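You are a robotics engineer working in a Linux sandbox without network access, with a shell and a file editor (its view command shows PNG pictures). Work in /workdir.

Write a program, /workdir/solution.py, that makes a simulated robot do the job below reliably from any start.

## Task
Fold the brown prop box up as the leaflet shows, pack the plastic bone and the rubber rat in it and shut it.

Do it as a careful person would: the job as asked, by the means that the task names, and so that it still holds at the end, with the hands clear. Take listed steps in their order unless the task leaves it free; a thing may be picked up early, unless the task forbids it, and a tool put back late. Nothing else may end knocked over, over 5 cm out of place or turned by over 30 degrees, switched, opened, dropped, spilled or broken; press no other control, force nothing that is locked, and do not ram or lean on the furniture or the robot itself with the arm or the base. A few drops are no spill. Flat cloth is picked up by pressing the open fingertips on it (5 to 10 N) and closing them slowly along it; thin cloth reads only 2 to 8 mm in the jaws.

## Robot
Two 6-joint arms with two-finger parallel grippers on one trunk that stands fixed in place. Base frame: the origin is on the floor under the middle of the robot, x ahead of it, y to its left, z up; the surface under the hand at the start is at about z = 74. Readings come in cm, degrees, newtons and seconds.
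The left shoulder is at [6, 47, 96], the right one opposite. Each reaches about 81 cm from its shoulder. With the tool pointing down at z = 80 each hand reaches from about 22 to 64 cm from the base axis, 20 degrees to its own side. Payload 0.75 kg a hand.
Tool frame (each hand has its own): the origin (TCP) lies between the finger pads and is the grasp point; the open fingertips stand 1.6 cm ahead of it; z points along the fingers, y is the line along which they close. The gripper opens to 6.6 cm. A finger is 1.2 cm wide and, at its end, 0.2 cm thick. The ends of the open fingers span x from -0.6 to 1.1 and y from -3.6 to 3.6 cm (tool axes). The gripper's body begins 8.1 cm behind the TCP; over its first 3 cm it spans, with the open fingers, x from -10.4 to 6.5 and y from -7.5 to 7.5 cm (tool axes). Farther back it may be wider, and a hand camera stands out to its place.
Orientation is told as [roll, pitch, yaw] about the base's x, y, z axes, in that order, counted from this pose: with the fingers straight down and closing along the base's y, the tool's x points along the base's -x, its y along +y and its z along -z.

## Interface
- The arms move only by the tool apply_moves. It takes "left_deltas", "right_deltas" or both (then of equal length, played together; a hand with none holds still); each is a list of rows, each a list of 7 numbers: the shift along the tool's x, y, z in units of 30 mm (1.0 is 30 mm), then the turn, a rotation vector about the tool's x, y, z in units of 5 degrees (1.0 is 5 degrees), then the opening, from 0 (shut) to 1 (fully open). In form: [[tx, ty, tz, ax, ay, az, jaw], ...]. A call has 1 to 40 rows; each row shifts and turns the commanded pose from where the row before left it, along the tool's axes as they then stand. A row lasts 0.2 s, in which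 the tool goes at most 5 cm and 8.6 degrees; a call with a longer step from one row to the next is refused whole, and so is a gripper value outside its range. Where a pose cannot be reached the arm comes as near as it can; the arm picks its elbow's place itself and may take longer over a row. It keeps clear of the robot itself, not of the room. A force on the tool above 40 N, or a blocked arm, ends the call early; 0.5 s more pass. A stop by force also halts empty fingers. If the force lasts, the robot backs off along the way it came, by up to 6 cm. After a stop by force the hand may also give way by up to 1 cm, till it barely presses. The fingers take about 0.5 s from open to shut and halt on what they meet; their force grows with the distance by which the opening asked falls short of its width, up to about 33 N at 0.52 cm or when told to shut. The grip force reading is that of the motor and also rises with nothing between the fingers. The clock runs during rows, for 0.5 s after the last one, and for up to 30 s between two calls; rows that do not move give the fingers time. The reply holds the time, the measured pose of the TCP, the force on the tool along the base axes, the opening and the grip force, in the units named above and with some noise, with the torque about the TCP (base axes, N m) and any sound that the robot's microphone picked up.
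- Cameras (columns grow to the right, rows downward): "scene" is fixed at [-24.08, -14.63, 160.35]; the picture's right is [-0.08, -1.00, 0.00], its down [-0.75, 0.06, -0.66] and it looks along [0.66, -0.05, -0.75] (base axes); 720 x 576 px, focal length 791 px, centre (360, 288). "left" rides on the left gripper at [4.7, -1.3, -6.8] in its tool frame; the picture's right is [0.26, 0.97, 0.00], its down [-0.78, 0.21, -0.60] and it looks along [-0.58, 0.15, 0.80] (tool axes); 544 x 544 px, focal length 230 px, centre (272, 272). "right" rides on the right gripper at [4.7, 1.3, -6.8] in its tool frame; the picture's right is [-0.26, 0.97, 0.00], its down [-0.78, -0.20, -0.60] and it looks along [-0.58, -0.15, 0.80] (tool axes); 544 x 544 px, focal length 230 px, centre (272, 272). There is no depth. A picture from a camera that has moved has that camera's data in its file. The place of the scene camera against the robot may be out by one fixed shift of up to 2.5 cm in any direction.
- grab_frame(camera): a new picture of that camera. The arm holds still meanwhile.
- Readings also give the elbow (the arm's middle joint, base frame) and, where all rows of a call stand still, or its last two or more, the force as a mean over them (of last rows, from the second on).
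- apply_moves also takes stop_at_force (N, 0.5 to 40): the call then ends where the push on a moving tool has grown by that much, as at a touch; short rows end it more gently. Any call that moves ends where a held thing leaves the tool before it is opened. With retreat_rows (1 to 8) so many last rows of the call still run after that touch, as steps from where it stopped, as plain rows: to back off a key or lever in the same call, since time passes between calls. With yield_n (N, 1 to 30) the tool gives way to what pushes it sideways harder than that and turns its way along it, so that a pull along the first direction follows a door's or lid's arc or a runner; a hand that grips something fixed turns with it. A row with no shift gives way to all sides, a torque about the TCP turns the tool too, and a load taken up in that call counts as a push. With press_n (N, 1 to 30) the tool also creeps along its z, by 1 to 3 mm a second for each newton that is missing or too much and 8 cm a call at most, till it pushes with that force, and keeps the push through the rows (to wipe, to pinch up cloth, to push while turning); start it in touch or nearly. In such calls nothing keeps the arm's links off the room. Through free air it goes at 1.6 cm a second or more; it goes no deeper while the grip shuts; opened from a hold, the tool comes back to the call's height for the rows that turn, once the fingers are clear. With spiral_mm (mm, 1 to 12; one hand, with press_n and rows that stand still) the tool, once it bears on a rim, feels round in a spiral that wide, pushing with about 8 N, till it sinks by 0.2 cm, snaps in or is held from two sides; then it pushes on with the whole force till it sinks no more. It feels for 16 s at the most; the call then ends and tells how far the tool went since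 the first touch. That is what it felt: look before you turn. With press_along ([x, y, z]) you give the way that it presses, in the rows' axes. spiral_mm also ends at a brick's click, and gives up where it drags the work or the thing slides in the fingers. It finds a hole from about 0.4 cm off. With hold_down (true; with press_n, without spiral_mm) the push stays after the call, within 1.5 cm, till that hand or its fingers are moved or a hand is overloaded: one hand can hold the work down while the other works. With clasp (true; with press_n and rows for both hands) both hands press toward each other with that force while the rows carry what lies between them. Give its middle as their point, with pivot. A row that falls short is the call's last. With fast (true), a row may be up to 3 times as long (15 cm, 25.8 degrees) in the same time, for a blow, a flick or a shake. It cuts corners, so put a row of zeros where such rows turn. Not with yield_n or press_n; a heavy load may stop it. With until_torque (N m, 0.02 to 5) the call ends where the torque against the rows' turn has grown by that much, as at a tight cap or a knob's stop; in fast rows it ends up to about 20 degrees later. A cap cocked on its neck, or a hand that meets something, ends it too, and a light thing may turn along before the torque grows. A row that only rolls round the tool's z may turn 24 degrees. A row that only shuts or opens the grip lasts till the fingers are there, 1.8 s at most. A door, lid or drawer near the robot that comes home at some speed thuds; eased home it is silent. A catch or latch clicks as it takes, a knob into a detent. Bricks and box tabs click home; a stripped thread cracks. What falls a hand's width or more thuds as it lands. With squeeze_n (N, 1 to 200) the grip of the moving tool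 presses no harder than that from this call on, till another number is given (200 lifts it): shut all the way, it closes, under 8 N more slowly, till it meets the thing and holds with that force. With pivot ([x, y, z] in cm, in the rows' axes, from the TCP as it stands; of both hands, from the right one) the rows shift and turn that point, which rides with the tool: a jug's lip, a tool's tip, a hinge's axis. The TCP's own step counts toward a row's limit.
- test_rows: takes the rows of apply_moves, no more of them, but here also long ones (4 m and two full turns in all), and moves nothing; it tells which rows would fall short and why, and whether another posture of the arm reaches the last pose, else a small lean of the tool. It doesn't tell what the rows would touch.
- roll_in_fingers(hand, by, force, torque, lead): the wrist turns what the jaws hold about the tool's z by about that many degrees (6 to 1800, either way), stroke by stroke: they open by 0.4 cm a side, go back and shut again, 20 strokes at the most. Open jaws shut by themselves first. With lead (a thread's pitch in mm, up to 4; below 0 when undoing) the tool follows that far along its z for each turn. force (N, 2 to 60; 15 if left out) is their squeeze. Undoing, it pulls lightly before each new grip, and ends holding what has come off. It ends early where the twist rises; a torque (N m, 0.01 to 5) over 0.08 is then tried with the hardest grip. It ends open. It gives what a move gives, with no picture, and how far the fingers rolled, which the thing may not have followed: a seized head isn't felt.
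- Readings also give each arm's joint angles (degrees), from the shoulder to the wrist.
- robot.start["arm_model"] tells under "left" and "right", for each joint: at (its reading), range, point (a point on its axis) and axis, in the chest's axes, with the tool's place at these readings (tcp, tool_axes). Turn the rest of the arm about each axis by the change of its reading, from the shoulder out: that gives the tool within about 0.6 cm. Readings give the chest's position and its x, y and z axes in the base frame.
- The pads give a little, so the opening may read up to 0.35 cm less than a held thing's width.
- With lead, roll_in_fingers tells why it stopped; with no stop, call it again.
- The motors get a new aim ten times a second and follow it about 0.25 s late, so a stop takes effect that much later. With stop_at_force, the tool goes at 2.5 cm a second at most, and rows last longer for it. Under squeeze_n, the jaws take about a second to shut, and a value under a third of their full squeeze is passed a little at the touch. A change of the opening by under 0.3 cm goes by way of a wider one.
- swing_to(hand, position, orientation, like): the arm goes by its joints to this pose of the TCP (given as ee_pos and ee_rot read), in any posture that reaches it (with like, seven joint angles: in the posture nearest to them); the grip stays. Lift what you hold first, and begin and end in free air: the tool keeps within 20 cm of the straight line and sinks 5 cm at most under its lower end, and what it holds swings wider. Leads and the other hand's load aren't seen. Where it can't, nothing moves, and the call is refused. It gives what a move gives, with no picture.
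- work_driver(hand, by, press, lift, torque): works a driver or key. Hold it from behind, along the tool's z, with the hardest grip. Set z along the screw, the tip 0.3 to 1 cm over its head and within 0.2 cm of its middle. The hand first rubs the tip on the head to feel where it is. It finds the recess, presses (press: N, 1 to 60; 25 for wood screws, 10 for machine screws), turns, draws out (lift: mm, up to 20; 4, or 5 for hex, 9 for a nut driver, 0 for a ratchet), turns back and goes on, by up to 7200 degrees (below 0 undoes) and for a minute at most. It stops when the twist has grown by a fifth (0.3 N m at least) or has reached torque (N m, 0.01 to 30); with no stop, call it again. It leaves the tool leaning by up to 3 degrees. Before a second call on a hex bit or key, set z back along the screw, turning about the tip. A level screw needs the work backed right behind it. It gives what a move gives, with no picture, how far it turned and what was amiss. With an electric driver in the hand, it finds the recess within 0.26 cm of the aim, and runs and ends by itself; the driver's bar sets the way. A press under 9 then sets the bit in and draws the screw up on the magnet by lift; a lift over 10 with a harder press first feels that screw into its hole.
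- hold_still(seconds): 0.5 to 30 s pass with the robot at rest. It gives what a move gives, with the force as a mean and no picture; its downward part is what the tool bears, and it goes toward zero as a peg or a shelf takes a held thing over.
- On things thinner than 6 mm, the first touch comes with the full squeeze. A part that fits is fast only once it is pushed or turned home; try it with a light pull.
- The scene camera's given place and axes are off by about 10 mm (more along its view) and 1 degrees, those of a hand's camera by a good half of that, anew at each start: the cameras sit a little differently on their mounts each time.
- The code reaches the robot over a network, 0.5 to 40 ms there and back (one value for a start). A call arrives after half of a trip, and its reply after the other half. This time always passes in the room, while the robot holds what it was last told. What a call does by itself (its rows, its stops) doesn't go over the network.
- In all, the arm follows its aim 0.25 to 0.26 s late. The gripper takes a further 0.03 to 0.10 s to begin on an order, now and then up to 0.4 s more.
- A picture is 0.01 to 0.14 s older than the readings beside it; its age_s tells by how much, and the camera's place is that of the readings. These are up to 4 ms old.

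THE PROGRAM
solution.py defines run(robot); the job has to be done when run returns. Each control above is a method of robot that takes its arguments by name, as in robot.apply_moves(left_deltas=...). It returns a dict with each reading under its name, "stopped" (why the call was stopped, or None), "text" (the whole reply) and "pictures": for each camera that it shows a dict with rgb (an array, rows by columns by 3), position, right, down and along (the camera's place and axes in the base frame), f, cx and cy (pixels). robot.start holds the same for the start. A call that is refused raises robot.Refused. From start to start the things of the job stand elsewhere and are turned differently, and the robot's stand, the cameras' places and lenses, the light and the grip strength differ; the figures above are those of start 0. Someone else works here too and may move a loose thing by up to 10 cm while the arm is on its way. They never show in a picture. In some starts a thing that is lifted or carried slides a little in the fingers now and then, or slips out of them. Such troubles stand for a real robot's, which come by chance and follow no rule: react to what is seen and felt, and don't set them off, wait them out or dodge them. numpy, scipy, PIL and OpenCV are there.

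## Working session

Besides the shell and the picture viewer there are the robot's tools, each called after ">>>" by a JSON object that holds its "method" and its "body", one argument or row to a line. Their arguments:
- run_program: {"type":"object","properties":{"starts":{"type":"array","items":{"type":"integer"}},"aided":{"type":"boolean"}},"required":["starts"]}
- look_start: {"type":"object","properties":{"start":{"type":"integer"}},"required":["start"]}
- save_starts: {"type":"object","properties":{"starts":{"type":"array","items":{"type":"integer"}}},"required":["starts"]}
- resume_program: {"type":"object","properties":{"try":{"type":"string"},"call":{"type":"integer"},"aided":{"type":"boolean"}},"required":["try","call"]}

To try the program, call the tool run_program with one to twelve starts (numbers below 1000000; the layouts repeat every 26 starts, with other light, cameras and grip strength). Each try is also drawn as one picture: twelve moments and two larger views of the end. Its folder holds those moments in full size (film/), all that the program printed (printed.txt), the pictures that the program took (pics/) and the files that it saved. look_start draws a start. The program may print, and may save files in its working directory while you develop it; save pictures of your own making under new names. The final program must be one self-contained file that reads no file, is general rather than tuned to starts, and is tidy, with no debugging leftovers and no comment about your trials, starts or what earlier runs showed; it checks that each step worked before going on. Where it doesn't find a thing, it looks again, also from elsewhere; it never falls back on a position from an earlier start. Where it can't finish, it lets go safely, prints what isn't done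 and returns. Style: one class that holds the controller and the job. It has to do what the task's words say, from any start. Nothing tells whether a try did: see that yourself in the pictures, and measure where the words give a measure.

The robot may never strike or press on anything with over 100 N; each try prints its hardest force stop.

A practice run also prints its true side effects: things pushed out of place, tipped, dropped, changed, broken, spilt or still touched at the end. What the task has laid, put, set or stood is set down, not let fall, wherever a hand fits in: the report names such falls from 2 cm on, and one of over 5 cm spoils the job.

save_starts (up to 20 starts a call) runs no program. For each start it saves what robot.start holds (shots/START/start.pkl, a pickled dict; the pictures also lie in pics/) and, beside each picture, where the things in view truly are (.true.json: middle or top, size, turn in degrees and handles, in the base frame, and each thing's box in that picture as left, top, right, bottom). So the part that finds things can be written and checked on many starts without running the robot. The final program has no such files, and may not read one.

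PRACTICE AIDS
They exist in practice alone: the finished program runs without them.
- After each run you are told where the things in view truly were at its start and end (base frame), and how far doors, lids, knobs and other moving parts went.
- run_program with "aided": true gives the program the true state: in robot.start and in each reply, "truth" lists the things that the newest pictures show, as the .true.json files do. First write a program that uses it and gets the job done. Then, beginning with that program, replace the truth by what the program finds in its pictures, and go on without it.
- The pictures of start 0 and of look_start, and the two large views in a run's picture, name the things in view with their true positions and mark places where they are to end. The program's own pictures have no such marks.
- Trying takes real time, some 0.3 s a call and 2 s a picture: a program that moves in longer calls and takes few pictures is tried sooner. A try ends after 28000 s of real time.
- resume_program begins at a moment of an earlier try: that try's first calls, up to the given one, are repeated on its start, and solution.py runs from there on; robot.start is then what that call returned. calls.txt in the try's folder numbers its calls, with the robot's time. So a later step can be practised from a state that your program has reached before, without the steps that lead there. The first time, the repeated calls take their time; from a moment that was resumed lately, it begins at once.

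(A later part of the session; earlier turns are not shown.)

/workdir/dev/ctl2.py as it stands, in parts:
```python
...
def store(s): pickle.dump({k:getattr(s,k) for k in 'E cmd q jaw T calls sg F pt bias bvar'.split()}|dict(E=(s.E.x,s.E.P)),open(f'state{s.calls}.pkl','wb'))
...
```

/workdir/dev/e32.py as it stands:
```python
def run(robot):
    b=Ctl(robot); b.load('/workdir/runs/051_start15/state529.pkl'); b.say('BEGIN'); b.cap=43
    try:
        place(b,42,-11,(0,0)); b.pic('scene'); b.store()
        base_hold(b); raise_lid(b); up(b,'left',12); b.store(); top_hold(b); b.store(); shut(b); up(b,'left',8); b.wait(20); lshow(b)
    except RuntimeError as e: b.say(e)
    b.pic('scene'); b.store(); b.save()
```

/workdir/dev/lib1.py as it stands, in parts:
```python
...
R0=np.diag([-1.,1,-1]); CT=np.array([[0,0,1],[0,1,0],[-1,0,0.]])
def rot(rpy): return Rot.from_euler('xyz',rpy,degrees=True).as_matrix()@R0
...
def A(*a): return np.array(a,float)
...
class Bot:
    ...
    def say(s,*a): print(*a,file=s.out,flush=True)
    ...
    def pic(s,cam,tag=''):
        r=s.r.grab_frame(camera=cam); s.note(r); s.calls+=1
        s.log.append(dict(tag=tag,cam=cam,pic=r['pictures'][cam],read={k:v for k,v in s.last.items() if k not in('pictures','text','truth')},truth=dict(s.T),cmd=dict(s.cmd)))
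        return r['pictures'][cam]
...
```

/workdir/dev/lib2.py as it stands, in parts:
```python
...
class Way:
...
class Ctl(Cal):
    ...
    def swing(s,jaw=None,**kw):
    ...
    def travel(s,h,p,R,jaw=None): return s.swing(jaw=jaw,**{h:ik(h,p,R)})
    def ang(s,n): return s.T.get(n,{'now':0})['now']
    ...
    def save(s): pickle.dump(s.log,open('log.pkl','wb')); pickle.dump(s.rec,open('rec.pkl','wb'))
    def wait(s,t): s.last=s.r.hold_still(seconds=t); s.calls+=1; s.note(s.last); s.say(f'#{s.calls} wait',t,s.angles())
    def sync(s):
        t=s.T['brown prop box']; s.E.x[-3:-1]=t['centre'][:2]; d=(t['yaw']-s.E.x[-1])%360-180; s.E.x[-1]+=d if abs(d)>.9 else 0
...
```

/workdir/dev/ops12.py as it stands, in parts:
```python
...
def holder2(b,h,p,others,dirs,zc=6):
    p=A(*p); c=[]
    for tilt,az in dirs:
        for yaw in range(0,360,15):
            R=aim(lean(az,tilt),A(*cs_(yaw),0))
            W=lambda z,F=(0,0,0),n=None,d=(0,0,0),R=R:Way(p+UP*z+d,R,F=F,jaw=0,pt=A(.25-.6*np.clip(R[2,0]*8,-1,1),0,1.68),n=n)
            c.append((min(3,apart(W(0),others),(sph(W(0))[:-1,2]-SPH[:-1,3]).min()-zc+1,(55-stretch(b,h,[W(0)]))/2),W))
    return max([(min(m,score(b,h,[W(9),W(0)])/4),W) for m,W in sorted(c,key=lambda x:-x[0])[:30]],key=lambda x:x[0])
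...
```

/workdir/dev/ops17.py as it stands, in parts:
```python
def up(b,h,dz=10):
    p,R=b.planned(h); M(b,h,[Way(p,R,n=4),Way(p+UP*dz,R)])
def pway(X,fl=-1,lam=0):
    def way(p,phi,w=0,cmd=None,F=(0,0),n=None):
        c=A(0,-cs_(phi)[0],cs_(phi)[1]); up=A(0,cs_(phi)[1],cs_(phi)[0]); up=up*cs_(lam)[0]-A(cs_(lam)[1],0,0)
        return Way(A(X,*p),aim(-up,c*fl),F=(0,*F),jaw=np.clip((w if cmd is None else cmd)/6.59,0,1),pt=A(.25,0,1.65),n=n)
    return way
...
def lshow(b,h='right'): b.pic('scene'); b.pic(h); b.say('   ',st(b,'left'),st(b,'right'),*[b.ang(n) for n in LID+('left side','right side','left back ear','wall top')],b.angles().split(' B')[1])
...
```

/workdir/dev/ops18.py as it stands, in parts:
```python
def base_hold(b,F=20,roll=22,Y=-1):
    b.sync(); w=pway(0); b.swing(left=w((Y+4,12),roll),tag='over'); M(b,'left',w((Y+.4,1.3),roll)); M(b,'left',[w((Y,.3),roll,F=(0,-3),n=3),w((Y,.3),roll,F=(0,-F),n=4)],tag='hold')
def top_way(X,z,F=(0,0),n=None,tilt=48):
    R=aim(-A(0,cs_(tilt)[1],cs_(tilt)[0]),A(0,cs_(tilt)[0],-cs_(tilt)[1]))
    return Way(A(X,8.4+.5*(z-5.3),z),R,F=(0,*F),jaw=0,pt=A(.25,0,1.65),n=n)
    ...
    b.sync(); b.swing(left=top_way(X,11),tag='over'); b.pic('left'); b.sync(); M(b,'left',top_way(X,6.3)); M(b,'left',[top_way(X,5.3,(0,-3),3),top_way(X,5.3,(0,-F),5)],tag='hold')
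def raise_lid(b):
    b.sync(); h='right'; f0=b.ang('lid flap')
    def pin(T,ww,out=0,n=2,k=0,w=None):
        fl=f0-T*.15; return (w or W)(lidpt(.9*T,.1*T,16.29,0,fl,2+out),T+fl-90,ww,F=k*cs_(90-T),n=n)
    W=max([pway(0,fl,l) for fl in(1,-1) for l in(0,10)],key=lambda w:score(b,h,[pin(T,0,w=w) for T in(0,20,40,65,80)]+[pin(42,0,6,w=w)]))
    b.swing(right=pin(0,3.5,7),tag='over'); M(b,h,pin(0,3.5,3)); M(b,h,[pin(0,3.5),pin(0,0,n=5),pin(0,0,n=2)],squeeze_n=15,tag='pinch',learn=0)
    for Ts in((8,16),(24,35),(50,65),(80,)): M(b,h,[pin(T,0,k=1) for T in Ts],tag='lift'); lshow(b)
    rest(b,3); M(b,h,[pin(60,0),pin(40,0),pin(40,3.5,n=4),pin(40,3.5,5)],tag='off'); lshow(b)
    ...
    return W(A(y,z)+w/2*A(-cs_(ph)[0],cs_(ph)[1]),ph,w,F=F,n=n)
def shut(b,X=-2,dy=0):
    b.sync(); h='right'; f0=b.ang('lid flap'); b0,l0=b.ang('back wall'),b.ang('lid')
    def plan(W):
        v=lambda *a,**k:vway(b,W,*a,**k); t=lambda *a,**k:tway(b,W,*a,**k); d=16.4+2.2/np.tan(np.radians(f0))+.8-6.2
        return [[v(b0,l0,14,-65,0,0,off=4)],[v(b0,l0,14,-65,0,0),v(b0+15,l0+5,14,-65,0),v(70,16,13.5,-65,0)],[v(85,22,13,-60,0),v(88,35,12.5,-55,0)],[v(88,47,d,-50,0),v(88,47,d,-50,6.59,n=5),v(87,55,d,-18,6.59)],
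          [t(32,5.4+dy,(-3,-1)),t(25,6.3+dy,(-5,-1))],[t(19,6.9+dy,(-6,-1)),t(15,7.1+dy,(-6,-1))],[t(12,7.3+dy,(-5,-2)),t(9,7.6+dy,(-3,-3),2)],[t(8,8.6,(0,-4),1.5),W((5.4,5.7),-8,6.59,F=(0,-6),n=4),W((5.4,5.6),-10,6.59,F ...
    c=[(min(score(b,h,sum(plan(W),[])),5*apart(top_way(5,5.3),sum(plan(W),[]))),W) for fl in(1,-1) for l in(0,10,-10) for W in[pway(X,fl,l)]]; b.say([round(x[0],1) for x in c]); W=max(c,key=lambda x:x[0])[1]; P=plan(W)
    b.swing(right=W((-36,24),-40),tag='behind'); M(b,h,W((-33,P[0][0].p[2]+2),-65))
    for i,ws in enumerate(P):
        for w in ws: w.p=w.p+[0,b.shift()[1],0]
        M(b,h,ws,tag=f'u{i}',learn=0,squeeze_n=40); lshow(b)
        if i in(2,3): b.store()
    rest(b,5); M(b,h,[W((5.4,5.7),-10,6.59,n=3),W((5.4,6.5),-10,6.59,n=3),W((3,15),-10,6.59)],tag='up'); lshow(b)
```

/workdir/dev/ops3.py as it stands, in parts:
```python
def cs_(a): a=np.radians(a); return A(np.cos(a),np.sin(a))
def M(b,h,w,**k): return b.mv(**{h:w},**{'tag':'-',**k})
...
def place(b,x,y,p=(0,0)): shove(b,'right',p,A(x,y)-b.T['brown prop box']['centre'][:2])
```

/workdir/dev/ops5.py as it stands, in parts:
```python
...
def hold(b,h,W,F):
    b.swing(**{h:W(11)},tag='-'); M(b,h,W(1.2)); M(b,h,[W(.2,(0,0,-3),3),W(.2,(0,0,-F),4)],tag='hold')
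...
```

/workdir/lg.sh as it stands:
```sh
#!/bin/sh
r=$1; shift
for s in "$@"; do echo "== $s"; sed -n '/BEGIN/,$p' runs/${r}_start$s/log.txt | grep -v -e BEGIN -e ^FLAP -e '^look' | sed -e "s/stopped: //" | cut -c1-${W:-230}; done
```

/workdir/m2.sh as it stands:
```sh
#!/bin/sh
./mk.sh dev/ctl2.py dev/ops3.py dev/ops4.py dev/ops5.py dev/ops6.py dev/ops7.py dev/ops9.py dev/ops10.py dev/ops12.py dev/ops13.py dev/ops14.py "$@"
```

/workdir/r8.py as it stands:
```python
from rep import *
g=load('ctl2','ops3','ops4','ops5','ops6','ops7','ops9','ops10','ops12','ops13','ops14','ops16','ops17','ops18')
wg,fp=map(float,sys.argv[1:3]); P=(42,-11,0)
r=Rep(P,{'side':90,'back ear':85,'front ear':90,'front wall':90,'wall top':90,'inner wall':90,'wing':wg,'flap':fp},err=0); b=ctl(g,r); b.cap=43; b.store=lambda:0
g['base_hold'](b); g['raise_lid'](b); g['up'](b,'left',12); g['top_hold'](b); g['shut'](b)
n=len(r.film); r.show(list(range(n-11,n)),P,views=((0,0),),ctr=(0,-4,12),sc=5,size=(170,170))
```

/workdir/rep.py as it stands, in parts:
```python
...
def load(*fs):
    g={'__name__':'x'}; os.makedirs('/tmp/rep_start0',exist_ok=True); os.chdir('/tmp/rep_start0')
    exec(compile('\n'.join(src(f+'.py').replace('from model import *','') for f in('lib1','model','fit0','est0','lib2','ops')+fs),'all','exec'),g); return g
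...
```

```bash
cd /workdir; python - <<'EOF'
s=open('dev/ops18.py').read()
old=s[s.index('def base_hold'):s.index('def top_way')]
new='''def base_hold(b,F=20,Y=2.2):
    b.sync(); m,W=holder2(b,'left',(-1,Y,0),[Way((0,-30,20),R0)],[(t,a) for t in(25,31) for a in(-70,-55,-40)],zc=7.5); b.say('holder',m); hold(b,'left',W,F); return W
'''
open('dev/ops18.py','w').write(s.replace(old,new))
EOF
sed -i 's/P=(42,-11,0)/P=(41,-9,0)/' r8.py; python r8.py 96 60 | cut -c1-250
```

```text
holder 0.11021850328792127 {lfe/wt:4 rfe/wt:4}
#3 hold l (-0.8,2.3,0.3) e(0.2,0.1,0.1) F(-18,29,27) w-0.0 | ls=91 rs=91 lfe=90 rfe=90 lbe=85 rbe=85 fw=90 wt=88 iw=91 llw=96 rlw=96 lf=60 B(0.1,-0.1)-0  {lfe/wt:4 rfe/wt:4 lFmax:44 lF-1/b:16 lF-1/iw:1}
#4 over r (0.0,-34.5,8.0) e(0.0,-0.2,0.1) F(-3,0,15) w3.5 |  B(0.0,0.0)-0  {lF-1/b:16 lfe/wt:3 rfe/wt:3}
#6 pinch r (0.0,-30.8,1.9) e(0.0,0.1,0.0) F(0,-1,16) w0.2 |  B(0.0,0.0)-0  {lF-1/b:15 lfe/wt:3 rfe/wt:3 rF-1/lf:15 rF1/lf:15}
#7 lift r (-0.1,-29.5,7.6) e(-0.1,0.1,-0.2) F(4,0,-16) w0.2 | bw=9 l=8 B(0.0,0.0)-0  {lF-1/b:15 rF1/lf:16 rF-1/lf:17 lfe/wt:3 rfe/wt:3}
    F(-18,29,26)g0k0.8 F(4,0,-16)g15 9.3 7.8 58.9 96.0 96.0 91.3 91.3 85.0 88.5 (0.0,0.0)-0 {}
#10 lift r (-0.1,-26.1,13.8) e(-0.1,0.0,-0.2) F(6,2,-14) w0.2 | bw=25 l=11 lf=56 B(0.0,0.0)-0  {lF-1/b:16 rF1/lf:16 rF-1/lf:17 lfe/wt:3 rfe/wt:3 lbe/bw:1 rbe/bw:1}
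    F(-17,28,26)g0 F(6,2,-14)g15 25.1 11.4 55.9 96.0 96.0 91.0 91.0 86.3 88.4 (0.0,0.0)-0 {}
#13 lift r (0.0,-17.1,20.9) e(0.0,0.1,0.0) F(-18,-19,1) w0.2 | lbe=88 rbe=88 bw=56 lf=52 B(0.0,0.0)-0  {lF-1/b:16 rF1/lf:15 rF-1/lf:18 lfe/wt:3 rfe/wt:3}
    F(-17,28,26)g0 F(-18,-19,1)g15 55.7 10.4 51.7 96.0 96.0 91.0 91.0 88.3 88.4 (0.0,0.0)-0 {}
#16 lift r (0.0,-11.7,22.4) e(0.0,0.1,-0.1) F(-18,-25,-1) w0.3 | bw=70 B(0.0,0.0)-0  {lF-1/b:16 rF1/lf:16 rF-1/lf:18 lfe/wt:3 rfe/wt:3}
    F(-17,28,26)g0 F(-18,-25,-1)g15 69.8 10.8 50.2 96.0 96.0 91.0 91.0 88.9 88.4 (0.0,0.0)-0 {}
#20 off r (0.0,-24.6,20.3) e(0.0,0.0,-0.2) F(8,3,-10) w3.5 | bw=34 l=-1 lf=60 B(0.0,0.0)-0  {lF-1/b:16 rF1/lf:16 rF-1/lf:17 lfe/wt:3 rfe/wt:3}
    F(-17,27,26)g0 F(8,3,-10)g0 34.0 -1.3 60.0 96.0 96.0 91.1 91.1 87.3 88.5 (0.0,0.0)-0 {}
#24 over l (5.3,11.5,11.1) e(0.3,0.3,0.1) F(23,-15,-8) w0.0 |  B(0.0,0.0)-0  {lF-1/b:15 lfe/wt:3 rfe/wt:3 lFmax:41}
#27 hold l (4.1,9.5,1.6) e(-0.9,1.1,-3.7) F(-1,2,10) w0.0 |  B(0.0,-0.3)-0  {lfe/wt:3 rfe/wt:3 lF1/fw:5 lF-1/fw:2}
[np.float64(-60.6), np.float64(-66.4), np.float64(-57.3), np.float64(-1.1), np.float64(6.5), np.float64(-11.9)] {}
#28 behind r (-2.0,-36.2,23.8) e(0.0,-0.2,-0.2) F(21,-9,-4) w0.0 |  B(0.0,0.0)-0  {lfe/wt:3 rfe/wt:3}
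#30 u0 r (-2.0,-26.4,7.3) e(0.0,0.2,0.1) F(1,-1,17) w0.0 |  B(0.0,0.0)-0  {lfe/wt:3 rfe/wt:3}
    F(-1,2,10)g0k0.8 F(1,-1,17)g0 34.0 -1.3 60.0 96.0 96.0 91.2 91.2 87.4 88.5 (0.0,0.0)-0 {}
#33 u1 r (-2.3,-11.1,18.3) e(-0.3,0.4,0.0) F(5,0,-16) w-0.0 | bw=49 l=4 B(-0.6,1.2)-6 t20  {lfe/wt:3 rfe/wt:3 rF1/l:1 lF-1/fw:1}
    F(-2,2,10)g0 F(5,0,-16)g0 49.3 3.6 60.1 96.0 96.0 91.2 91.2 88.1 88.5 (-0.6,1.2)-6 t20 {}
#36 u2 r (-2.2,-0.7,16.0) e(-0.2,0.2,0.3) F(-17,-13,12) w-0.0 | bw=90 l=15 B(-1.5,1.9)-13 t21  {lF-1/fw:2 rF1/l:2 lfe/wt:3 lbe/bw:1 rfe/wt:3 rbe/bw:1 rF-1/l:3}
    F(-1,3,10)g0 F(-17,-13,12)g0 90.4 15.0 60.2 96.0 96.0 91.2 91.2 90.1 88.6 (-1.5,1.9)-13 t21 {}
#39 u3 r (-2.6,6.3,14.0) e(-0.6,0.5,0.2) F(-18,-22,5) w6.6 | l=50 lf=53 B(-3.7,4.8)-34 t11  {lF-1/fw:3 rF-1/l:3 lfe/wt:4 lbe/bw:2 rfe/wt:4 rbe/bw:2 lfe/fw:1 rfe/fw:1 rF1/l:5 lB0/lf:3}
    F(0,3,9)g0 F(-18,-22,5)g0 90.4 50.0 53.0 96.0 96.0 91.3 91.3 90.1 88.7 (-3.7,4.8)-34 t11 {}
#42 u4 r (-1.0,6.6,9.8) e(1.0,-1.2,0.4) F(-21,-30,10) w6.6 | l=71 lf=26 B(-2.9,5.5)-35 t1  {lB0/lf:3 lF-1/fw:3 rF1/l:9 lfe/fw:1 lfe/wt:4 lbe/bw:2 rfe/fw:1 rfe/wt:4 rbe/bw:2 rFmax:40 lB2/lf:7}
    F(-1,6,5)g0 F(-21,-30,10)g0 90.3 70.8 25.9 96.0 96.0 91.3 91.3 89.9 88.6 (-2.9,5.5)-35 t1 {}
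#50 u5 r (-0.8,7.3,7.0) e(0.0,-0.1,0.0) F(-5,-8,6) w6.6 | l=86 lf=-42 B(-3.4,3.7)-31 [stop 1 F stop row 2]rehold3[stop 2 F stop row 4]rehold2[stop 3 F stop row 4]rehold1F stop {lB2/lf:7 rF1/l:10 lfe/wt:3 lbe/bw:2 rfe/wt:3 rbe/bw:2 lF-1/fw:5 rFmax:51 
    F(7,0,1)g0k0.9 F(-5,-7,7)g0 90.4 85.6 -42.6 96.0 96.0 91.4 91.4 90.1 88.5 (-3.4,3.6)-31 {}
#58 u6 r (-0.9,6.8,6.8) e(0.0,-0.1,0.0) F(-9,-14,5) w6.6 |  B(-3.4,3.2)-29 [stop 5 F stop row 0]rehold-1[stop 5 F stop row 0]rehold-2[stop 5 F stop row 0]rehold-3F s {lB2/lf:4 lF-1/fw:3 rF1/lf:7 lfe/wt:3 lbe/bw:1 lbe/l:1 rfe/wt:3 rbe/bw:1 rbe/l:1 rFm
    F(10,-4,-3)g0k1.0 F(-8,-13,6)g0 90.4 86.4 -41.5 96.0 96.0 91.4 91.4 90.0 88.5 (-3.3,3.1)-29 {}
#63 u7 r (-1.1,7.3,5.7) e(0.9,-1.2,0.1) F(16,19,3) w6.6 | l=90 lf=-47 B(-3.7,3.4)-30 [stop 10 F stop row 0]rehold-3 {lB2/lf:3 lF-1/fw:2 rF1/l:3 rF1/lf:5 lfe/wt:3 lbe/bw:1 lbe/l:2 rfe/wt:3 rbe/bw:1 rbe/l:2 rFmax:48 lF-1/lf:5 lfe/iw:1 rfe/iw:1 rF-1/l:1
    F(7,-2,-2)g0k1.0 F(16,19,3)g2 90.2 89.9 -47.2 96.0 96.0 91.5 91.5 89.8 89.4 (-3.7,3.4)-30 {}
#67 up r (-2.0,3.0,15.2) e(0.0,0.0,0.2) F(2,4,-9) w6.6 | bw=76 l=66 lf=-33 B(-3.4,2.2)-30 t7  {lF-1/lf:3 rF-1/l:9 lfe/wt:2 lbe/l:3 rfe/wt:2 rbe/l:3 lF-1/fw:1 iw/lf:1 rF1/lf:1 lbe/llw:1 rbe/rlw:1}
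    F(5,-4,-2)g0 F(2,4,-9)g0 75.6 66.2 -33.0 96.0 96.0 91.7 91.7 89.3 88.6 (-3.4,2.2)-30 t7 {}
```

```bash
cd /workdir; python - <<'EOF'
s=open('dev/ops18.py').read()
old=s[s.index('def top_way'):s.index('def raise_lid')]
new='''def top_way(X,z,F=(0,0),n=None,tilt=48,dy=0,w=1.1):
    return pway(X)(A(8.82+dy,z)-w/2*cs_(tilt),tilt,w,F=F,n=n)
def top_hold(b,F=20,X=5):
    b.sync(); b.swing(left=top_way(X,11,dy=4),tag='over'); b.pic('left'); b.sync(); M(b,'left',top_way(X,5.6,dy=1.2)); M(b,'left',top_way(X,5.55,dy=-.25,n=4),tag='touch'); b.sync()
    M(b,'left',[top_way(X,5.2,(0,-3),3),top_way(X,5.2,(0,-F),5)],tag='hold')
'''
open('dev/ops18.py','w').write(s.replace(old,new))
EOF
python r8.py 96 60 | cut -c1-250 | tail -25
```

```text
#20 off r (0.0,-24.6,20.3) e(0.0,0.0,-0.2) F(8,3,-10) w3.5 | bw=34 l=-1 lf=60 B(0.0,0.0)-0  {lF-1/b:16 rF1/lf:16 rF-1/lf:17 lfe/wt:3 rfe/wt:3}
    F(-17,27,26)g0 F(8,3,-10)g0 34.0 -1.3 60.0 96.0 96.0 91.1 91.1 87.3 88.5 (0.0,0.0)-0 {}
#24 over l (5.3,12.7,10.6) e(0.3,0.3,0.1) F(22,-14,-9) w1.1 |  B(0.0,0.0)-0  {lF-1/b:15 lfe/wt:3 rfe/wt:3 lFmax:41}
#27 touch l (5.0,8.2,5.1) e(0.0,0.0,0.0) F(-21,18,11) w1.1 |  B(0.0,-0.2)-0  {lfe/wt:3 rfe/wt:3}
#28 hold l (5.0,8.5,4.7) e(0.0,0.0,-0.1) F(-19,16,30) w1.2 | wt=92 iw=88 B(0.0,0.0)-0  {lfe/wt:9 rfe/wt:9 lFmax:39 lF-1/wt:18}
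[np.float64(-60.6), np.float64(-66.5), np.float64(-57.3), np.float64(-1.4), np.float64(6.3), np.float64(-12.2)] {}
#29 behind r (-2.0,-36.2,23.8) e(0.0,-0.2,-0.2) F(21,-9,-4) w-0.0 |  B(0.0,0.0)-0  {lF-1/wt:18 lfe/wt:10 rfe/wt:10}
#31 u0 r (-2.0,-26.4,7.3) e(0.0,0.2,0.1) F(1,-1,17) w-0.0 |  B(0.0,0.0)-0  {lF-1/wt:18 lfe/wt:10 rfe/wt:10}
    F(-19,15,30)g7k0.8 F(1,-1,17)g0 34.1 -1.3 60.0 96.0 96.0 91.7 91.7 88.2 92.1 (0.0,0.0)-0 {}
#34 u1 r (-2.2,-11.1,18.2) e(-0.2,0.3,-0.1) F(5,0,-16) w-0.0 | bw=74 l=11 B(0.0,0.0)-0  {lF-1/wt:19 lfe/fw:2 lfe/wt:12 rfe/fw:2 rfe/wt:12 rF1/l:2}
    F(-19,15,30)g7 F(5,0,-16)g0 74.5 11.3 60.1 96.0 96.0 91.8 91.8 89.3 92.3 (0.0,0.0)-0 {}
#37 u2 r (-2.1,-1.9,16.0) e(-0.1,0.2,0.2) F(-16,-12,11) w0.0 | bw=90 l=32 B(0.0,0.0)-0  {lF-1/wt:19 rF1/l:2 lfe/fw:1 lfe/wt:11 lbe/bw:1 rfe/fw:1 rfe/wt:11 rbe/bw:1}
    F(-19,15,30)g7 F(-16,-12,11)g0 90.4 32.2 60.2 96.0 96.0 91.8 91.8 90.1 92.3 (0.0,0.0)-0 {}
#40 u3 r (-2.1,4.0,13.8) e(-0.1,0.1,0.0) F(-16,-20,4) w6.6 | l=52 B(0.0,0.1)-0  {lF-1/wt:19 rF1/l:2 rF-1/l:2 lfe/fw:1 lfe/wt:12 lbe/bw:1 rfe/fw:1 rfe/wt:12 rbe/bw:1 lF1/fw:1}
    F(-19,15,30)g7 F(-16,-20,4)g0 90.3 51.5 60.2 96.0 96.0 91.8 91.8 89.9 92.4 (0.0,0.1)-0 {}
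#43 u4 r (-2.0,3.1,9.6) e(0.0,0.0,0.1) F(-17,-19,7) w6.6 | bw=81 l=75 lf=94 B(0.0,0.0)-0  {lF1/fw:3 lF-1/wt:19 rF-1/l:4 lfe/fw:1 lfe/wt:12 rfe/fw:1 rfe/wt:12 rF1/lf:5 lbe/llw:5 rbe/rlw:5}
    F(-19,15,30)g7 F(-17,-19,7)g2 81.1 74.7 94.2 95.8 95.8 91.8 91.8 89.4 92.4 (0.0,0.0)-0 {}
#46 u5 r (-1.9,3.6,7.3) e(0.1,-0.3,-0.1) F(-19,-23,7) w6.6 | bw=84 l=82 B(0.3,-0.2)1  {lF-1/wt:19 rF1/lf:5 ls/wt:1 lfe/wt:11 lbe/llw:4 rs/wt:1 rfe/wt:11 rbe/rlw:4 rF-1/l:1}
    F(-18,14,29)g8 F(-19,-23,7)g2 83.7 82.4 93.7 95.8 95.8 91.8 91.8 89.5 92.4 (0.3,-0.2)1 {}
#49 u6 r (-1.9,3.9,6.0) e(0.1,-0.2,-0.2) F(-18,-27,8) w6.6 | l=88 lf=89 B(0.3,-0.3)2  {lF-1/wt:19 rF1/lf:4 ls/wt:1 lfe/wt:11 lbe/llw:3 rs/wt:1 rfe/wt:11 rbe/rlw:3 rF-1/l:5}
    F(-18,14,29)g8 F(-18,-27,8)g2 84.9 87.6 88.7 95.8 95.8 91.8 91.8 89.5 92.4 (0.3,-0.3)2 {}
#52 u7 r (-2.2,5.1,5.4) e(-0.2,0.0,-0.2) F(16,22,-1) w6.6 | bw=87 l=96 lf=82 B(0.3,-0.3)2  {lF-1/wt:21 rF1/lf:4 rF-1/l:7 ls/wt:1 lfe/wt:12 lfe/iw:1 lbe/llw:2 rs/wt:1 rfe/wt:12 rfe/iw:1 rbe/rlw:2 iw/lf:2 lbe/l:19 rbe/l:19 ls/llw:2 rs/rlw:2 b/lf:3}
    F(-18,14,29)g7 F(16,22,-1)g0 86.6 95.7 81.8 96.0 96.0 91.8 91.8 89.6 92.5 (0.3,-0.3)2 {}
#56 up r (-2.0,3.1,15.2) e(0.0,0.1,0.2) F(3,4,-9) w6.6 | lf=84 B(0.3,-0.3)2  {lF-1/wt:21 rF-1/l:6 b/lf:3 ls/wt:1 lfe/fw:1 lfe/wt:12 lfe/iw:1 lbe/l:14 rs/wt:1 rfe/fw:1 rfe/wt:12 rfe/iw:1 rbe/l:14 iw/lf:2 lF1/fw:1}
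    F(-18,14,29)g8 F(3,4,-9)g0 86.1 93.6 84.4 96.0 96.0 91.8 91.8 89.6 92.5 (0.3,-0.3)2 {}
```

View /workdir/v/a.png

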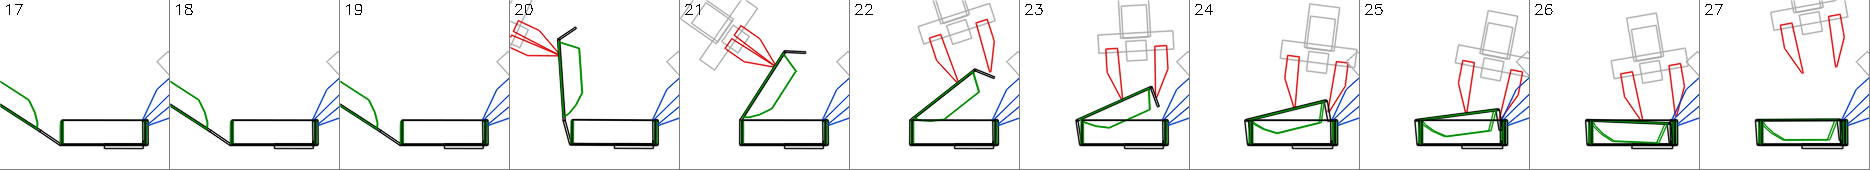

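```bash
cd /workdir; sed -i 's/place(b,42,-11,(0,0))/place(b,41,-9,(0,0))/' dev/e32.py; ./m2.sh dev/ops16.py dev/ops17.py dev/ops18.py dev/e32.py; tail -1 runs/051_start15/calls.txt
```

```text
529 1575.2 s grab_frame
```

>>> {"method": "resume_program", "body": {
  "try": "051_start15",
  "call": 529,
  "aided": true
}}

```text
start 15: the program ran to its end; ended at 1689 s after 81 calls; force stops 12, the hardest at 61 N; side effects: prop box roll is still touched; picture: runs/052_start15/film.png
truly, at the start (base frame, cm): brown prop box middle [40.5, -20.6, 74.1], turned 171.0 degrees; plastic bone middle [35.2, 7.5, 75.2], turned -18.0 degrees; brown prop box inside top [40.4, -20.7, 74.3], turned 171.0 degrees; rubber rat middle [54.8, 8.9, 75.3], turned -136.0 degrees; brown prop box right side middle [30.0, -18.8, 74.1], turned to 0.0 degrees (shut 90.0, open 0.0); brown prop box right front ear middle [31.8, -7.7, 74.1], turned to -0.0 degrees (shut 90.0, open 0.0); brown prop box front wall middle [42.3, -9.6, 74.1], turned to -0.0 degrees (shut 90.0, open 0.0); brown prop box wall top middle [42.7, -6.8, 74.1], turned to -0.0 degrees (shut 90.0, open 0.0); brown prop box right back ear middle [28.2, -29.8, 74.1], turned to 0.0 degrees (shut 90.0, open 0.0); brown prop box inner wall middle [43.2, -4.1, 74.1], turned to 0.0 degrees (shut 90.0, open 0.0); brown prop box back wall middle [38.6, -31.5, 74.1], turned to -0.0 degrees (shut 90.0, open 0.0); brown prop box left side middle [50.9, -22.3, 74.1], turned to 0.0 degrees (shut 90.0, open 0.0); brown prop box left front ear middle [52.8, -11.2, 74.1], turned to -0.0 degrees (shut 90.0, open 0.0); brown prop box left back ear middle [49.1, -33.2, 74.1], turned to 0.0 degrees (shut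 90.0, open 0.0); brown prop box right lid wing middle [27.4, -40.8, 74.1], turned to 0.0 degrees (shut 90.0, open 0.0); brown prop box lid middle [36.9, -42.0, 74.1], turned to 0.0 degrees (shut 90.0, open 0.0)
truly, at the end (base frame, cm): brown prop box middle [42.2, -6.0, 74.2], turned 179.0 degrees; plastic bone middle [56.9, -15.1, 75.2], turned -113.0 degrees; brown prop box inside top [42.2, -6.1, 74.3], turned 179.0 degrees; rubber rat middle [55.6, 9.6, 75.3], turned 161.0 degrees; brown prop box wall top middle [42.4, 2.4, 79.0], turned to 93.4 degrees (shut 90.0, open 0.0); brown prop box inner wall middle [42.4, 2.0, 76.6], turned to 85.7 degrees (shut 90.0, open 0.0); brown prop box front wall middle [42.4, 2.7, 76.6], turned to 89.4 degrees (shut 90.0, open 0.0); brown prop box right front ear middle [37.1, 2.5, 76.6], turned to 89.6 degrees (shut 90.0, open 0.0); brown prop box left side middle [50.3, -6.2, 76.6], turned to 89.6 degrees (shut 90.0, open 0.0); brown prop box right side middle [34.0, -5.8, 76.6], turned to 89.6 degrees (shut 90.0, open 0.0); brown prop box left back ear middle [47.4, -14.8, 76.7], turned to 82.4 degrees (shut 90.0, open 0.0); brown prop box right back ear middle [36.5, -14.3, 76.7], turned to 85.9 degrees (shut 90.0, open 0.0); brown prop box back wall middle [41.9, -17.1, 74.2], turned to -0.4 degrees (shut 90.0, open 0.0); brown prop box lid middle [41.6, -27.7, 74.2], turned to 0.1 degrees (shut 90.0, open 0.0); brown prop box left lid wing middle [49.2, -28.2, 76.1], turned to 93.9 degrees (shut 90.0, open 0.0); brown prop box right lid wing middle [34.2, -27.8, 76.0], turned to 99.8 degrees (shut 90.0, open 0.0)
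truly, parts that move: brown prop box right side turns from 90 (shut) to 0 (open) degrees: 0 at the start, 0 to 89.8 on the way, 89.6 at the end; brown prop box right front ear turns from 90 (shut) to 0 (open) degrees: -0 at the start, -0 to 90 on the way, 89.6 at the end; brown prop box front wall turns from 90 (shut) to 0 (open) degrees: -0 at the start, -0 to 89.9 on the way, 89.4 at the end; brown prop box wall top turns from 90 (shut) to 0 (open) degrees: -0 at the start, -0 to 93.4 on the way, 93.4 at the end; brown prop box right back ear turns from 90 (shut) to 0 (open) degrees: 0 at the start, 0 to 144.9 on the way, 85.9 at the end; brown prop box inner wall turns from 90 (shut) to 0 (open) degrees: 0 at the start, 0 to 86.3 on the way, 85.7 at the end; brown prop box back wall turns from 90 (shut) to 0 (open) degrees: -0 at the start, -1 to 3.7 on the way, -0.4 at the end; brown prop box left side turns from 90 (shut) to 0 (open) degrees: 0 at the start, 0 to 90.1 on the way, 89.6 at the end
```

```bash
cd /workdir; W=230 ./lg.sh 052 15
```

```text
== 15
#533 shove (0.0,0.0,0.0) (-4.2,-1.1,0.0) 12 rs=90 rfe=90 fw=89 wt=93 rbe=86 iw=86 ls=90 lfe=90 lbe=82 rlw=100 llw=94 lf=71 B(-3.2,-0.9)3
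holder -0.10576999532231568
  !536 l (-0.5,2.6,13.0) e(0.6,0.4,11.8) F(-17,29,13) w0.0 left OUT: row 1 (row 1: the arm would meet the other arm; short by 4.5 cm and 2.0 degrees)
#537 hold l (-0.5,2.5,12.9) e(0.6,0.4,12.8) F(-15,28,13) w0.0 |  B(0.0,0.0)0 left OUT: row 1 (row 1: the arm would meet the other arm; short by 2.8 cm and 2.0 degrees)
#538 over r (0.1,-32.5,8.5) e(0.1,0.2,-0.2) F(13,0,-5) w3.5 |  B(0.0,0.0)0 
#540 pinch r (-0.1,-30.3,1.9) e(-0.1,0.2,-0.2) F(-1,0,3) w0.2 |  B(0.3,-0.2)0 
#541 lift r (0.2,-29.4,7.9) e(0.2,-0.1,0.1) F(0,0,-9) w0.2 |  B(1.1,0.0)-1 t7 
    F(-5,6,2)g26k0.8 F(0,0,-9)g17 2.0 2.3 73.0 94.0 99.8 89.5 89.5 82.5 92.9 (1.1,0.0)-1 t7
#544 lift r (0.0,-26.0,13.8) e(0.0,-0.2,-0.2) F(-10,-7,-2) w0.2 | bw=3 l=3 lf=80 B(1.0,1.7)-1 t15 
    F(-5,6,2)g26 F(-10,-7,-2)g18 2.7 3.1 79.6 94.0 99.8 89.5 89.5 82.5 92.9 (1.0,1.7)-1 t15
#547 lift r (0.0,-17.0,20.8) e(0.0,-0.1,0.1) F(-11,-15,-2) w0.2 | lf=92 B(0.8,7.3)-1 t27 
    F(-3,6,2)g26 F(-11,-15,-2)g17 3.5 4.1 91.9 94.0 99.8 89.5 89.5 82.5 92.9 (0.8,7.3)-1 t27
#550 lift r (0.1,-11.7,22.1) e(0.1,-0.2,0.0) F(-12,-20,-1) w0.2 | lf=101 B(0.7,11.6)0 t29 
    F(-3,5,1)g26 F(-12,-20,-1)g18 3.7 4.5 101.3 94.0 99.8 89.5 89.5 82.5 92.9 (0.7,11.6)0 t29
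#554 off r (0.0,-23.4,20.3) e(0.0,-0.1,0.1) F(0,-2,-9) w3.5 | bw=-0 l=0 lf=72 B(0.8,2.4)0 
    F(-5,5,2)g26 F(0,-2,-9)g0 -0.3 0.2 71.9 94.0 99.8 89.5 89.5 82.5 92.9 (0.8,2.4)0
#560 over l (-1.1,6.4,11.2) e(0.0,0.0,0.0) F(-2,1,0) w1.1 |  B(0.0,0.0)0 [stop 22  arm was blocked; the commanded pose is now the measured one][stop 23 mething out
  !564 l (0.6,5.6,8.2) e(0.0,0.0,0.0) F(8,-7,-3) w1.1 [stop 3  arm was blocked; the commanded pose is now the measured one][stop 4  arm was bloc
#567 touch l (2.0,5.1,5.8) e(-3.0,-3.1,0.7) F(-21,-7,9) w1.1 |  B(0.0,0.0)0 [stop 3  arm was blocked; the commanded pose is now the measured one][stop 3 mething outsi
#569 hold l (1.5,5.6,4.7) e(-3.5,-2.8,-0.1) F(7,-30,5) w0.8 |  B(-0.2,0.1)0 [stop 7 ]the left forearm leant on something, up to 29 N
[np.float64(-60.7), np.float64(-65.5), -99, np.float64(-45.7), np.float64(-46.9), -99]
#570 behind r (-2.1,-36.0,24.0) e(-0.1,0.0,0.0) F(13,-2,0) w0.0 |  B(-0.1,0.0)0 t1 the left forearm leant on something, up to 29 N
  !576 r (-1.4,-33.2,2.9) e(0.0,0.0,0.0) F(-5,2,3) w0.0 [stop 13 mething outside); the commanded pose is now the measured one]rehold6[stop 13 ]reh
#582 u0 r (-0.7,-33.2,3.0) e(0.0,0.0,0.0) F(0,1,2) w0.0 |  B(-0.4,0.3)0 [stop 2 ]rehold9[stop 3 ]rehold10[stop 4 ]rehold6the left forearm leant on something, up t
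    F(0,-22,6)g0 F(-1,-1,3)g0 -1.0 0.0 71.8 94.0 99.8 89.6 89.6 82.4 93.2 (-0.4,0.3)0
#590 u1 r (-0.1,-33.2,3.0) e(0.0,0.0,0.0) F(-5,2,2) w0.0 |  B(-0.4,0.4)0 [stop 2 ]rehold8[stop 3 ]rehold10[stop 4 ]rehold11the left forearm leant on something, up 
    F(-15,-12,11)g0 F(-4,3,2)g0 -1.0 0.0 71.7 94.0 99.8 89.6 89.6 82.4 93.1 (-0.4,0.4)0
#593 u2 r (-2.6,-1.8,15.6) e(-0.6,0.0,-0.1) F(-11,-7,2) w0.0 |  B(-0.4,0.4)0 the left forearm leant on something, up to 24 N hardest press of base, trunk or arm so far
    F(-15,-13,10)g0 F(-11,-7,2)g0 -0.0 0.0 71.7 94.0 99.8 89.6 89.6 82.4 93.1 (-0.4,0.4)0
#596 u3 r (-2.3,3.7,13.2) e(-0.3,-0.2,-0.3) F(-15,-15,-2) w6.6 |  B(-0.5,0.4)0 the left forearm leant on something, up to 24 N hardest press of base, trunk or arm so far
    F(-14,-14,10)g0 F(-15,-15,-2)g0 -0.0 0.0 71.7 94.0 99.8 89.6 89.6 82.4 93.1 (-0.5,0.4)0
#599 u4 r (-1.0,1.8,9.1) e(1.0,-1.6,-0.3) F(-17,-20,0) w6.6 |  B(-0.5,0.4)0 the left forearm leant on something, up to 24 N hardest press of base, trunk or arm so far
    F(-13,-13,10)g0 F(-17,-20,0)g0 -0.0 0.0 71.7 94.0 99.8 89.6 89.6 82.4 93.1 (-0.5,0.4)0
#607 u5 r (-0.5,1.2,9.6) e(-0.2,0.1,-0.1) F(6,4,5) w6.4 |  B(-0.4,0.4)0 [stop 2 ]rehold8[stop 3 n the other arm); the commanded pose is now the measured one]rehol
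    F(-18,-7,10)g0 F(3,2,3)g0 -0.4 0.1 71.7 93.9 99.8 89.6 89.6 82.4 93.4 (-0.4,0.4)0
no reach right [-2.    4.45  6.71] [54.37 68.2  21.   -5.73 99.01 54.88]
```

```bash
cd /workdir; sed -i 's/def top_hold(b,F=20,X=5)/def top_hold(b,F=20,X=-5)/; s/def shut(b,X=-2,dy=0)/def shut(b,X=2.5,dy=0)/; s/apart(top_way(5,5.3)/apart(top_way(-5,5.3)/' dev/ops18.py
sed -i 's/P=(41,-9,0)/P=(40,-11,5)/' r8.py; python r8.py 96 60 | cut -c1-150 | grep -v "^    F"; tail -5 runs/052_start15/calls.txt; ls runs/052_start15/*.pkl
```

```text
holder -0.4290469417061473 {lfe/wt:4 rfe/wt:4}
#3 hold l (-0.8,2.3,0.3) e(0.2,0.1,0.1) F(-16,34,27) w-0.0 | ls=91 rs=91 lfe=90 rfe=90 lbe=85 rbe=85 fw=90 wt=88 iw=91 llw=96 rlw=96 lf=60 B(0.0,0.4)-
#4 over r (0.0,-34.5,8.0) e(0.0,-0.2,0.0) F(-18,5,12) w3.5 |  B(0.0,0.0)-0  {lF1/b:15 lfe/wt:3 rfe/wt:3}
#6 pinch r (0.0,-30.8,1.9) e(0.0,0.1,0.0) F(-1,0,15) w0.2 |  B(0.0,0.0)-0  {lF1/b:15 lfe/wt:3 rfe/wt:3 rF-1/lf:15 rF1/lf:15}
#7 lift r (-0.1,-29.5,7.7) e(-0.1,0.1,-0.1) F(3,0,-15) w0.2 | bw=9 l=8 B(0.0,0.0)-0  {lF1/b:15 rF1/lf:17 rF-1/lf:17 lfe/wt:3 rfe/wt:3}
#10 lift r (-0.1,-26.1,13.9) e(-0.1,0.1,-0.2) F(6,1,-14) w0.2 | bw=25 l=11 lf=56 B(0.0,0.0)-0  {lF1/b:16 rF1/lf:16 rF-1/lf:18 lfe/wt:3 rfe/wt:3 lbe/bw
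#13 lift r (0.0,-17.0,20.9) e(0.0,0.2,0.0) F(-19,-16,0) w0.2 | lbe=88 rbe=88 bw=56 lf=52 B(0.0,0.0)-0  {lF1/b:16 rF1/lf:16 rF-1/lf:17 lfe/wt:3 rfe/wt:
#16 lift r (0.0,-11.6,22.4) e(0.0,0.1,-0.1) F(-18,-21,0) w0.3 | bw=70 B(0.0,0.0)-0  {lF1/b:16 rF1/lf:16 rF-1/lf:17 lfe/wt:3 rfe/wt:3}
#20 off r (0.0,-24.6,20.3) e(0.0,0.0,-0.1) F(8,2,-10) w3.5 | bw=34 l=-1 lf=60 B(0.0,0.0)-0  {lF1/b:16 rF1/lf:16 rF-1/lf:17 lfe/wt:3 rfe/wt:3}
#24 over l (-4.8,12.6,10.5) e(0.2,0.2,-0.1) F(13,-16,-11) w1.1 |  B(0.0,0.0)-0  {lF1/b:15 lfe/wt:3 rfe/wt:3 lFmax:44}
#27 touch l (-5.0,8.2,5.2) e(0.0,0.0,0.1) F(-11,18,12) w1.1 |  B(0.0,-0.3)0  {lfe/wt:3 rfe/wt:3}
#28 hold l (-5.0,8.5,4.7) e(0.0,0.1,-0.1) F(-10,17,33) w1.2 | wt=92 iw=89 B(0.0,0.0)0  {lfe/wt:9 rfe/wt:9 lF-1/wt:19}
[np.float64(-52.7), np.float64(-58.4), np.float64(-49.7), np.float64(-3.6), np.float64(5.6), np.float64(-20.4)] {}
#29 behind r (2.5,-36.2,24.1) e(0.0,-0.2,0.1) F(-22,10,1) w0.0 |  B(0.0,0.0)0  {lF-1/wt:19 lfe/wt:9 rfe/wt:9}
#31 u0 r (2.5,-26.3,7.3) e(0.0,0.2,0.1) F(0,0,14) w0.0 |  B(0.0,0.0)0  {lF-1/wt:19 lfe/wt:9 rfe/wt:9}
#34 u1 r (2.3,-11.1,18.2) e(-0.2,0.4,-0.1) F(5,-1,-14) w-0.0 | bw=75 l=11 B(0.0,0.0)0  {lF-1/wt:20 lfe/fw:2 lfe/wt:11 rfe/fw:2 rfe/wt:11 rF1/l:1}
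#37 u2 r (2.3,-1.8,15.9) e(-0.2,0.3,0.1) F(-19,-8,10) w0.0 | bw=90 l=33 B(0.0,0.0)0  {lF-1/wt:20 rF1/l:2 lfe/fw:1 lfe/wt:11 lbe/bw:1 rfe/fw:1 rfe/wt:1
#40 u3 r (2.4,4.1,13.7) e(-0.1,0.1,-0.1) F(-20,-18,4) w6.6 | l=52 B(0.0,0.1)0  {lF-1/wt:19 rF1/l:1 rF-1/l:1 lfe/fw:1 lfe/wt:11 lbe/bw:1 rfe/fw:1 rfe/w
#43 u4 r (2.5,3.1,9.6) e(0.0,0.0,0.1) F(-21,-16,7) w6.6 | bw=81 l=75 lf=95 B(0.0,0.1)0  {lF-1/wt:19 rF-1/l:4 ls/wt:1 lfe/fw:1 lfe/wt:11 rs/wt:1 rfe/fw
#46 u5 r (2.5,3.6,7.3) e(0.0,-0.3,-0.1) F(-23,-21,7) w6.6 | l=82 B(-0.2,-0.1)-1  {lF-1/wt:19 rF1/lf:5 lfe/wt:10 lbe/llw:4 rfe/wt:10 rbe/rlw:4 rF-1/l:1
#49 u6 r (2.5,3.9,6.0) e(0.0,-0.3,-0.2) F(-22,-24,8) w6.6 | bw=85 l=88 lf=92 B(-0.2,-0.2)-1  {lF-1/wt:19 rF1/lf:5 rF-1/l:5 lfe/wt:9 lbe/llw:3 rfe/wt:9
#52 u7 r (2.3,5.2,5.4) e(-0.2,0.0,-0.2) F(20,20,-1) w6.6 | l=96 lf=82 B(-0.2,-0.2)-1  {lF-1/wt:20 rF1/lf:4 rF-1/l:7 ls/wt:1 lfe/wt:10 lfe/iw:1 lbe/llw
#56 up r (2.5,3.1,15.2) e(0.0,0.1,0.2) F(3,4,-9) w6.6 | lf=84 B(-0.2,-0.2)-1  {lF-1/wt:20 rF-1/l:6 b/lf:3 ls/wt:1 lfe/wt:10 lfe/iw:1 lbe/l:14 rs/wt:1 
606 1687.4 s apply_moves
607 1688.9 s apply_moves
608 1689.0 s grab_frame
609 1689.0 s grab_frame
610 1689.1 s grab_frame
runs/052_start15/log.pkl
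runs/052_start15/rec.pkl
runs/052_start15/state534.pkl
runs/052_start15/state557.pkl
runs/052_start15/state569.pkl
runs/052_start15/state595.pkl
runs/052_start15/state598.pkl
runs/052_start15/state610.pkl
```

```bash
cd /workdir; cat > dev/e32.py <<'EOF'
def run(robot):
    b=Ctl(robot); b.load('/workdir/runs/052_start15/state534.pkl'); b.say('BEGIN'); b.cap=43
    try:
        place(b,39.5,-11.5,(0,0)); b.travel('right',A(36,-42,98),rot([0,0,0])); b.pic('scene'); b.store()
        base_hold(b); raise_lid(b); up(b,'left',12); b.store(); top_hold(b); b.store()
        if b.ang('back wall')>20: shut(b); up(b,'left',8); b.wait(20); lshow(b)
    except RuntimeError as e: b.say(e)
    b.pic('scene'); b.store(); b.save()
EOF
./m2.sh dev/ops16.py dev/ops17.py dev/ops18.py dev/e32.py
```

```text
(no output)
```

>>> {"method": "resume_program", "body": {
  "try": "052_start15",
  "call": 534,
  "aided": true
}}

```text
start 15: the program ran to its end; ended at 1717 s after 74 calls; force stops 2, the hardest at 51 N; side effects: prop box lid is still touched; picture: runs/053_start15/film.png
truly, at the start (base frame, cm): brown prop box middle [40.5, -20.6, 74.1], turned 171.0 degrees; plastic bone middle [35.2, 7.5, 75.2], turned -18.0 degrees; brown prop box inside top [40.4, -20.7, 74.3], turned 171.0 degrees; rubber rat middle [54.8, 8.9, 75.3], turned -136.0 degrees; brown prop box right side middle [30.0, -18.8, 74.1], turned to 0.0 degrees (shut 90.0, open 0.0); brown prop box right front ear middle [31.8, -7.7, 74.1], turned to -0.0 degrees (shut 90.0, open 0.0); brown prop box front wall middle [42.3, -9.6, 74.1], turned to -0.0 degrees (shut 90.0, open 0.0); brown prop box wall top middle [42.7, -6.8, 74.1], turned to -0.0 degrees (shut 90.0, open 0.0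); brown prop box right back ear middle [28.2, -29.8, 74.1], turned to 0.0 degrees (shut 90.0, open 0.0); brown prop box inner wall middle [43.2, -4.1, 74.1], turned to 0.0 degrees (shut 90.0, open 0.0); brown prop box back wall middle [38.6, -31.5, 74.1], turned to -0.0 degrees (shut 90.0, open 0.0); brown prop box left side middle [50.9, -22.3, 74.1], turned to 0.0 degrees (shut 90.0, open 0.0); brown prop box left front ear middle [52.8, -11.2, 74.1], turned to -0.0 degrees (shut 90.0, open 0.0); brown prop box left back ear middle [49.1, -33.2, 74.1], turned to 0.0 degrees (shut 90.0, open 0.0); brown prop box right lid wing middle [27.4, -40.8, 74.1], turned to 0.0 degrees (shut 90.0, open 0.0); brown prop box lid middle [36.9, -42.0, 74.1], turned to 0.0 degrees (shut 90.0, open 0.0)
truly, at the end (base frame, cm): brown prop box middle [40.4, -12.1, 74.1], turned -177.0 degrees; plastic bone middle [56.9, -15.1, 75.2], turned -113.0 degrees; brown prop box inside top [40.4, -12.3, 74.3], turned -177.0 degrees; rubber rat middle [54.8, 8.9, 75.3], turned -136.0 degrees; brown prop box lid flap middle [40.1, -8.0, 89.0], turned to 72.7 degrees (shut 90.0, open 0.0); brown prop box lid middle [40.6, -15.7, 84.5], turned to 58.9 degrees (shut 90.0, open 0.0); brown prop box left lid wing middle [48.1, -13.7, 83.3], turned to 93.1 degrees (shut 90.0, open 0.0); brown prop box wall top middle [39.9, -3.8, 79.0], turned to 94.7 degrees (shut 90.0, open 0.0); brown prop box front wall middle [39.9, -3.4, 76.6], turned to 89.5 degrees (shut 90.0, open 0.0); brown prop box right lid wing middle [33.1, -14.7, 83.3], turned to 99.2 degrees (shut 90.0, open 0.0); brown prop box inner wall middle [39.9, -4.1, 76.6], turned to 84.5 degrees (shut 90.0, open 0.0); brown prop box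 left side middle [48.5, -11.6, 76.6], turned to 89.8 degrees (shut 90.0, open 0.0); brown prop box right side middle [32.2, -12.6, 76.6], turned to 89.8 degrees (shut 90.0, open 0.0); brown prop box left back ear middle [46.3, -20.1, 76.6], turned to 88.8 degrees (shut 90.0, open 0.0); brown prop box back wall middle [40.9, -21.2, 76.6], turned to 78.5 degrees (shut 90.0, open 0.0); brown prop box right back ear middle [35.5, -20.8, 76.6], turned to 88.8 degrees (shut 90.0, open 0.0)
truly, parts that move: brown prop box right side turns from 90 (shut) to 0 (open) degrees: 0 at the start, 0 to 89.8 on the way, 89.8 at the end; brown prop box right front ear turns from 90 (shut) to 0 (open) degrees: -0 at the start, -0 to -0 on the way, -0 at the end; brown prop box front wall turns from 90 (shut) to 0 (open) degrees: -0 at the start, -0 to 90.5 on the way, 89.5 at the end; brown prop box wall top turns from 90 (shut) to 0 (open) degrees: -0 at the start, -0 to 94.7 on the way, 94.7 at the end; brown prop box right back ear turns from 90 (shut) to 0 (open) degrees: 0 at the start, 0 to 90 on the way, 88.8 at the end; brown prop box inner wall turns from 90 (shut) to 0 (open) degrees: 0 at the start, 0 to 86.4 on the way, 84.5 at the end; brown prop box back wall turns from 90 (shut) to 0 (open) degrees: -0 at the start, -0 to 90.5 on the way, 78.5 at the end; brown prop box left side turns from 90 (shut) to 0 (open) degrees: 0 at the start, 0 to 89.8 on the way, 89.8 at the end
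```

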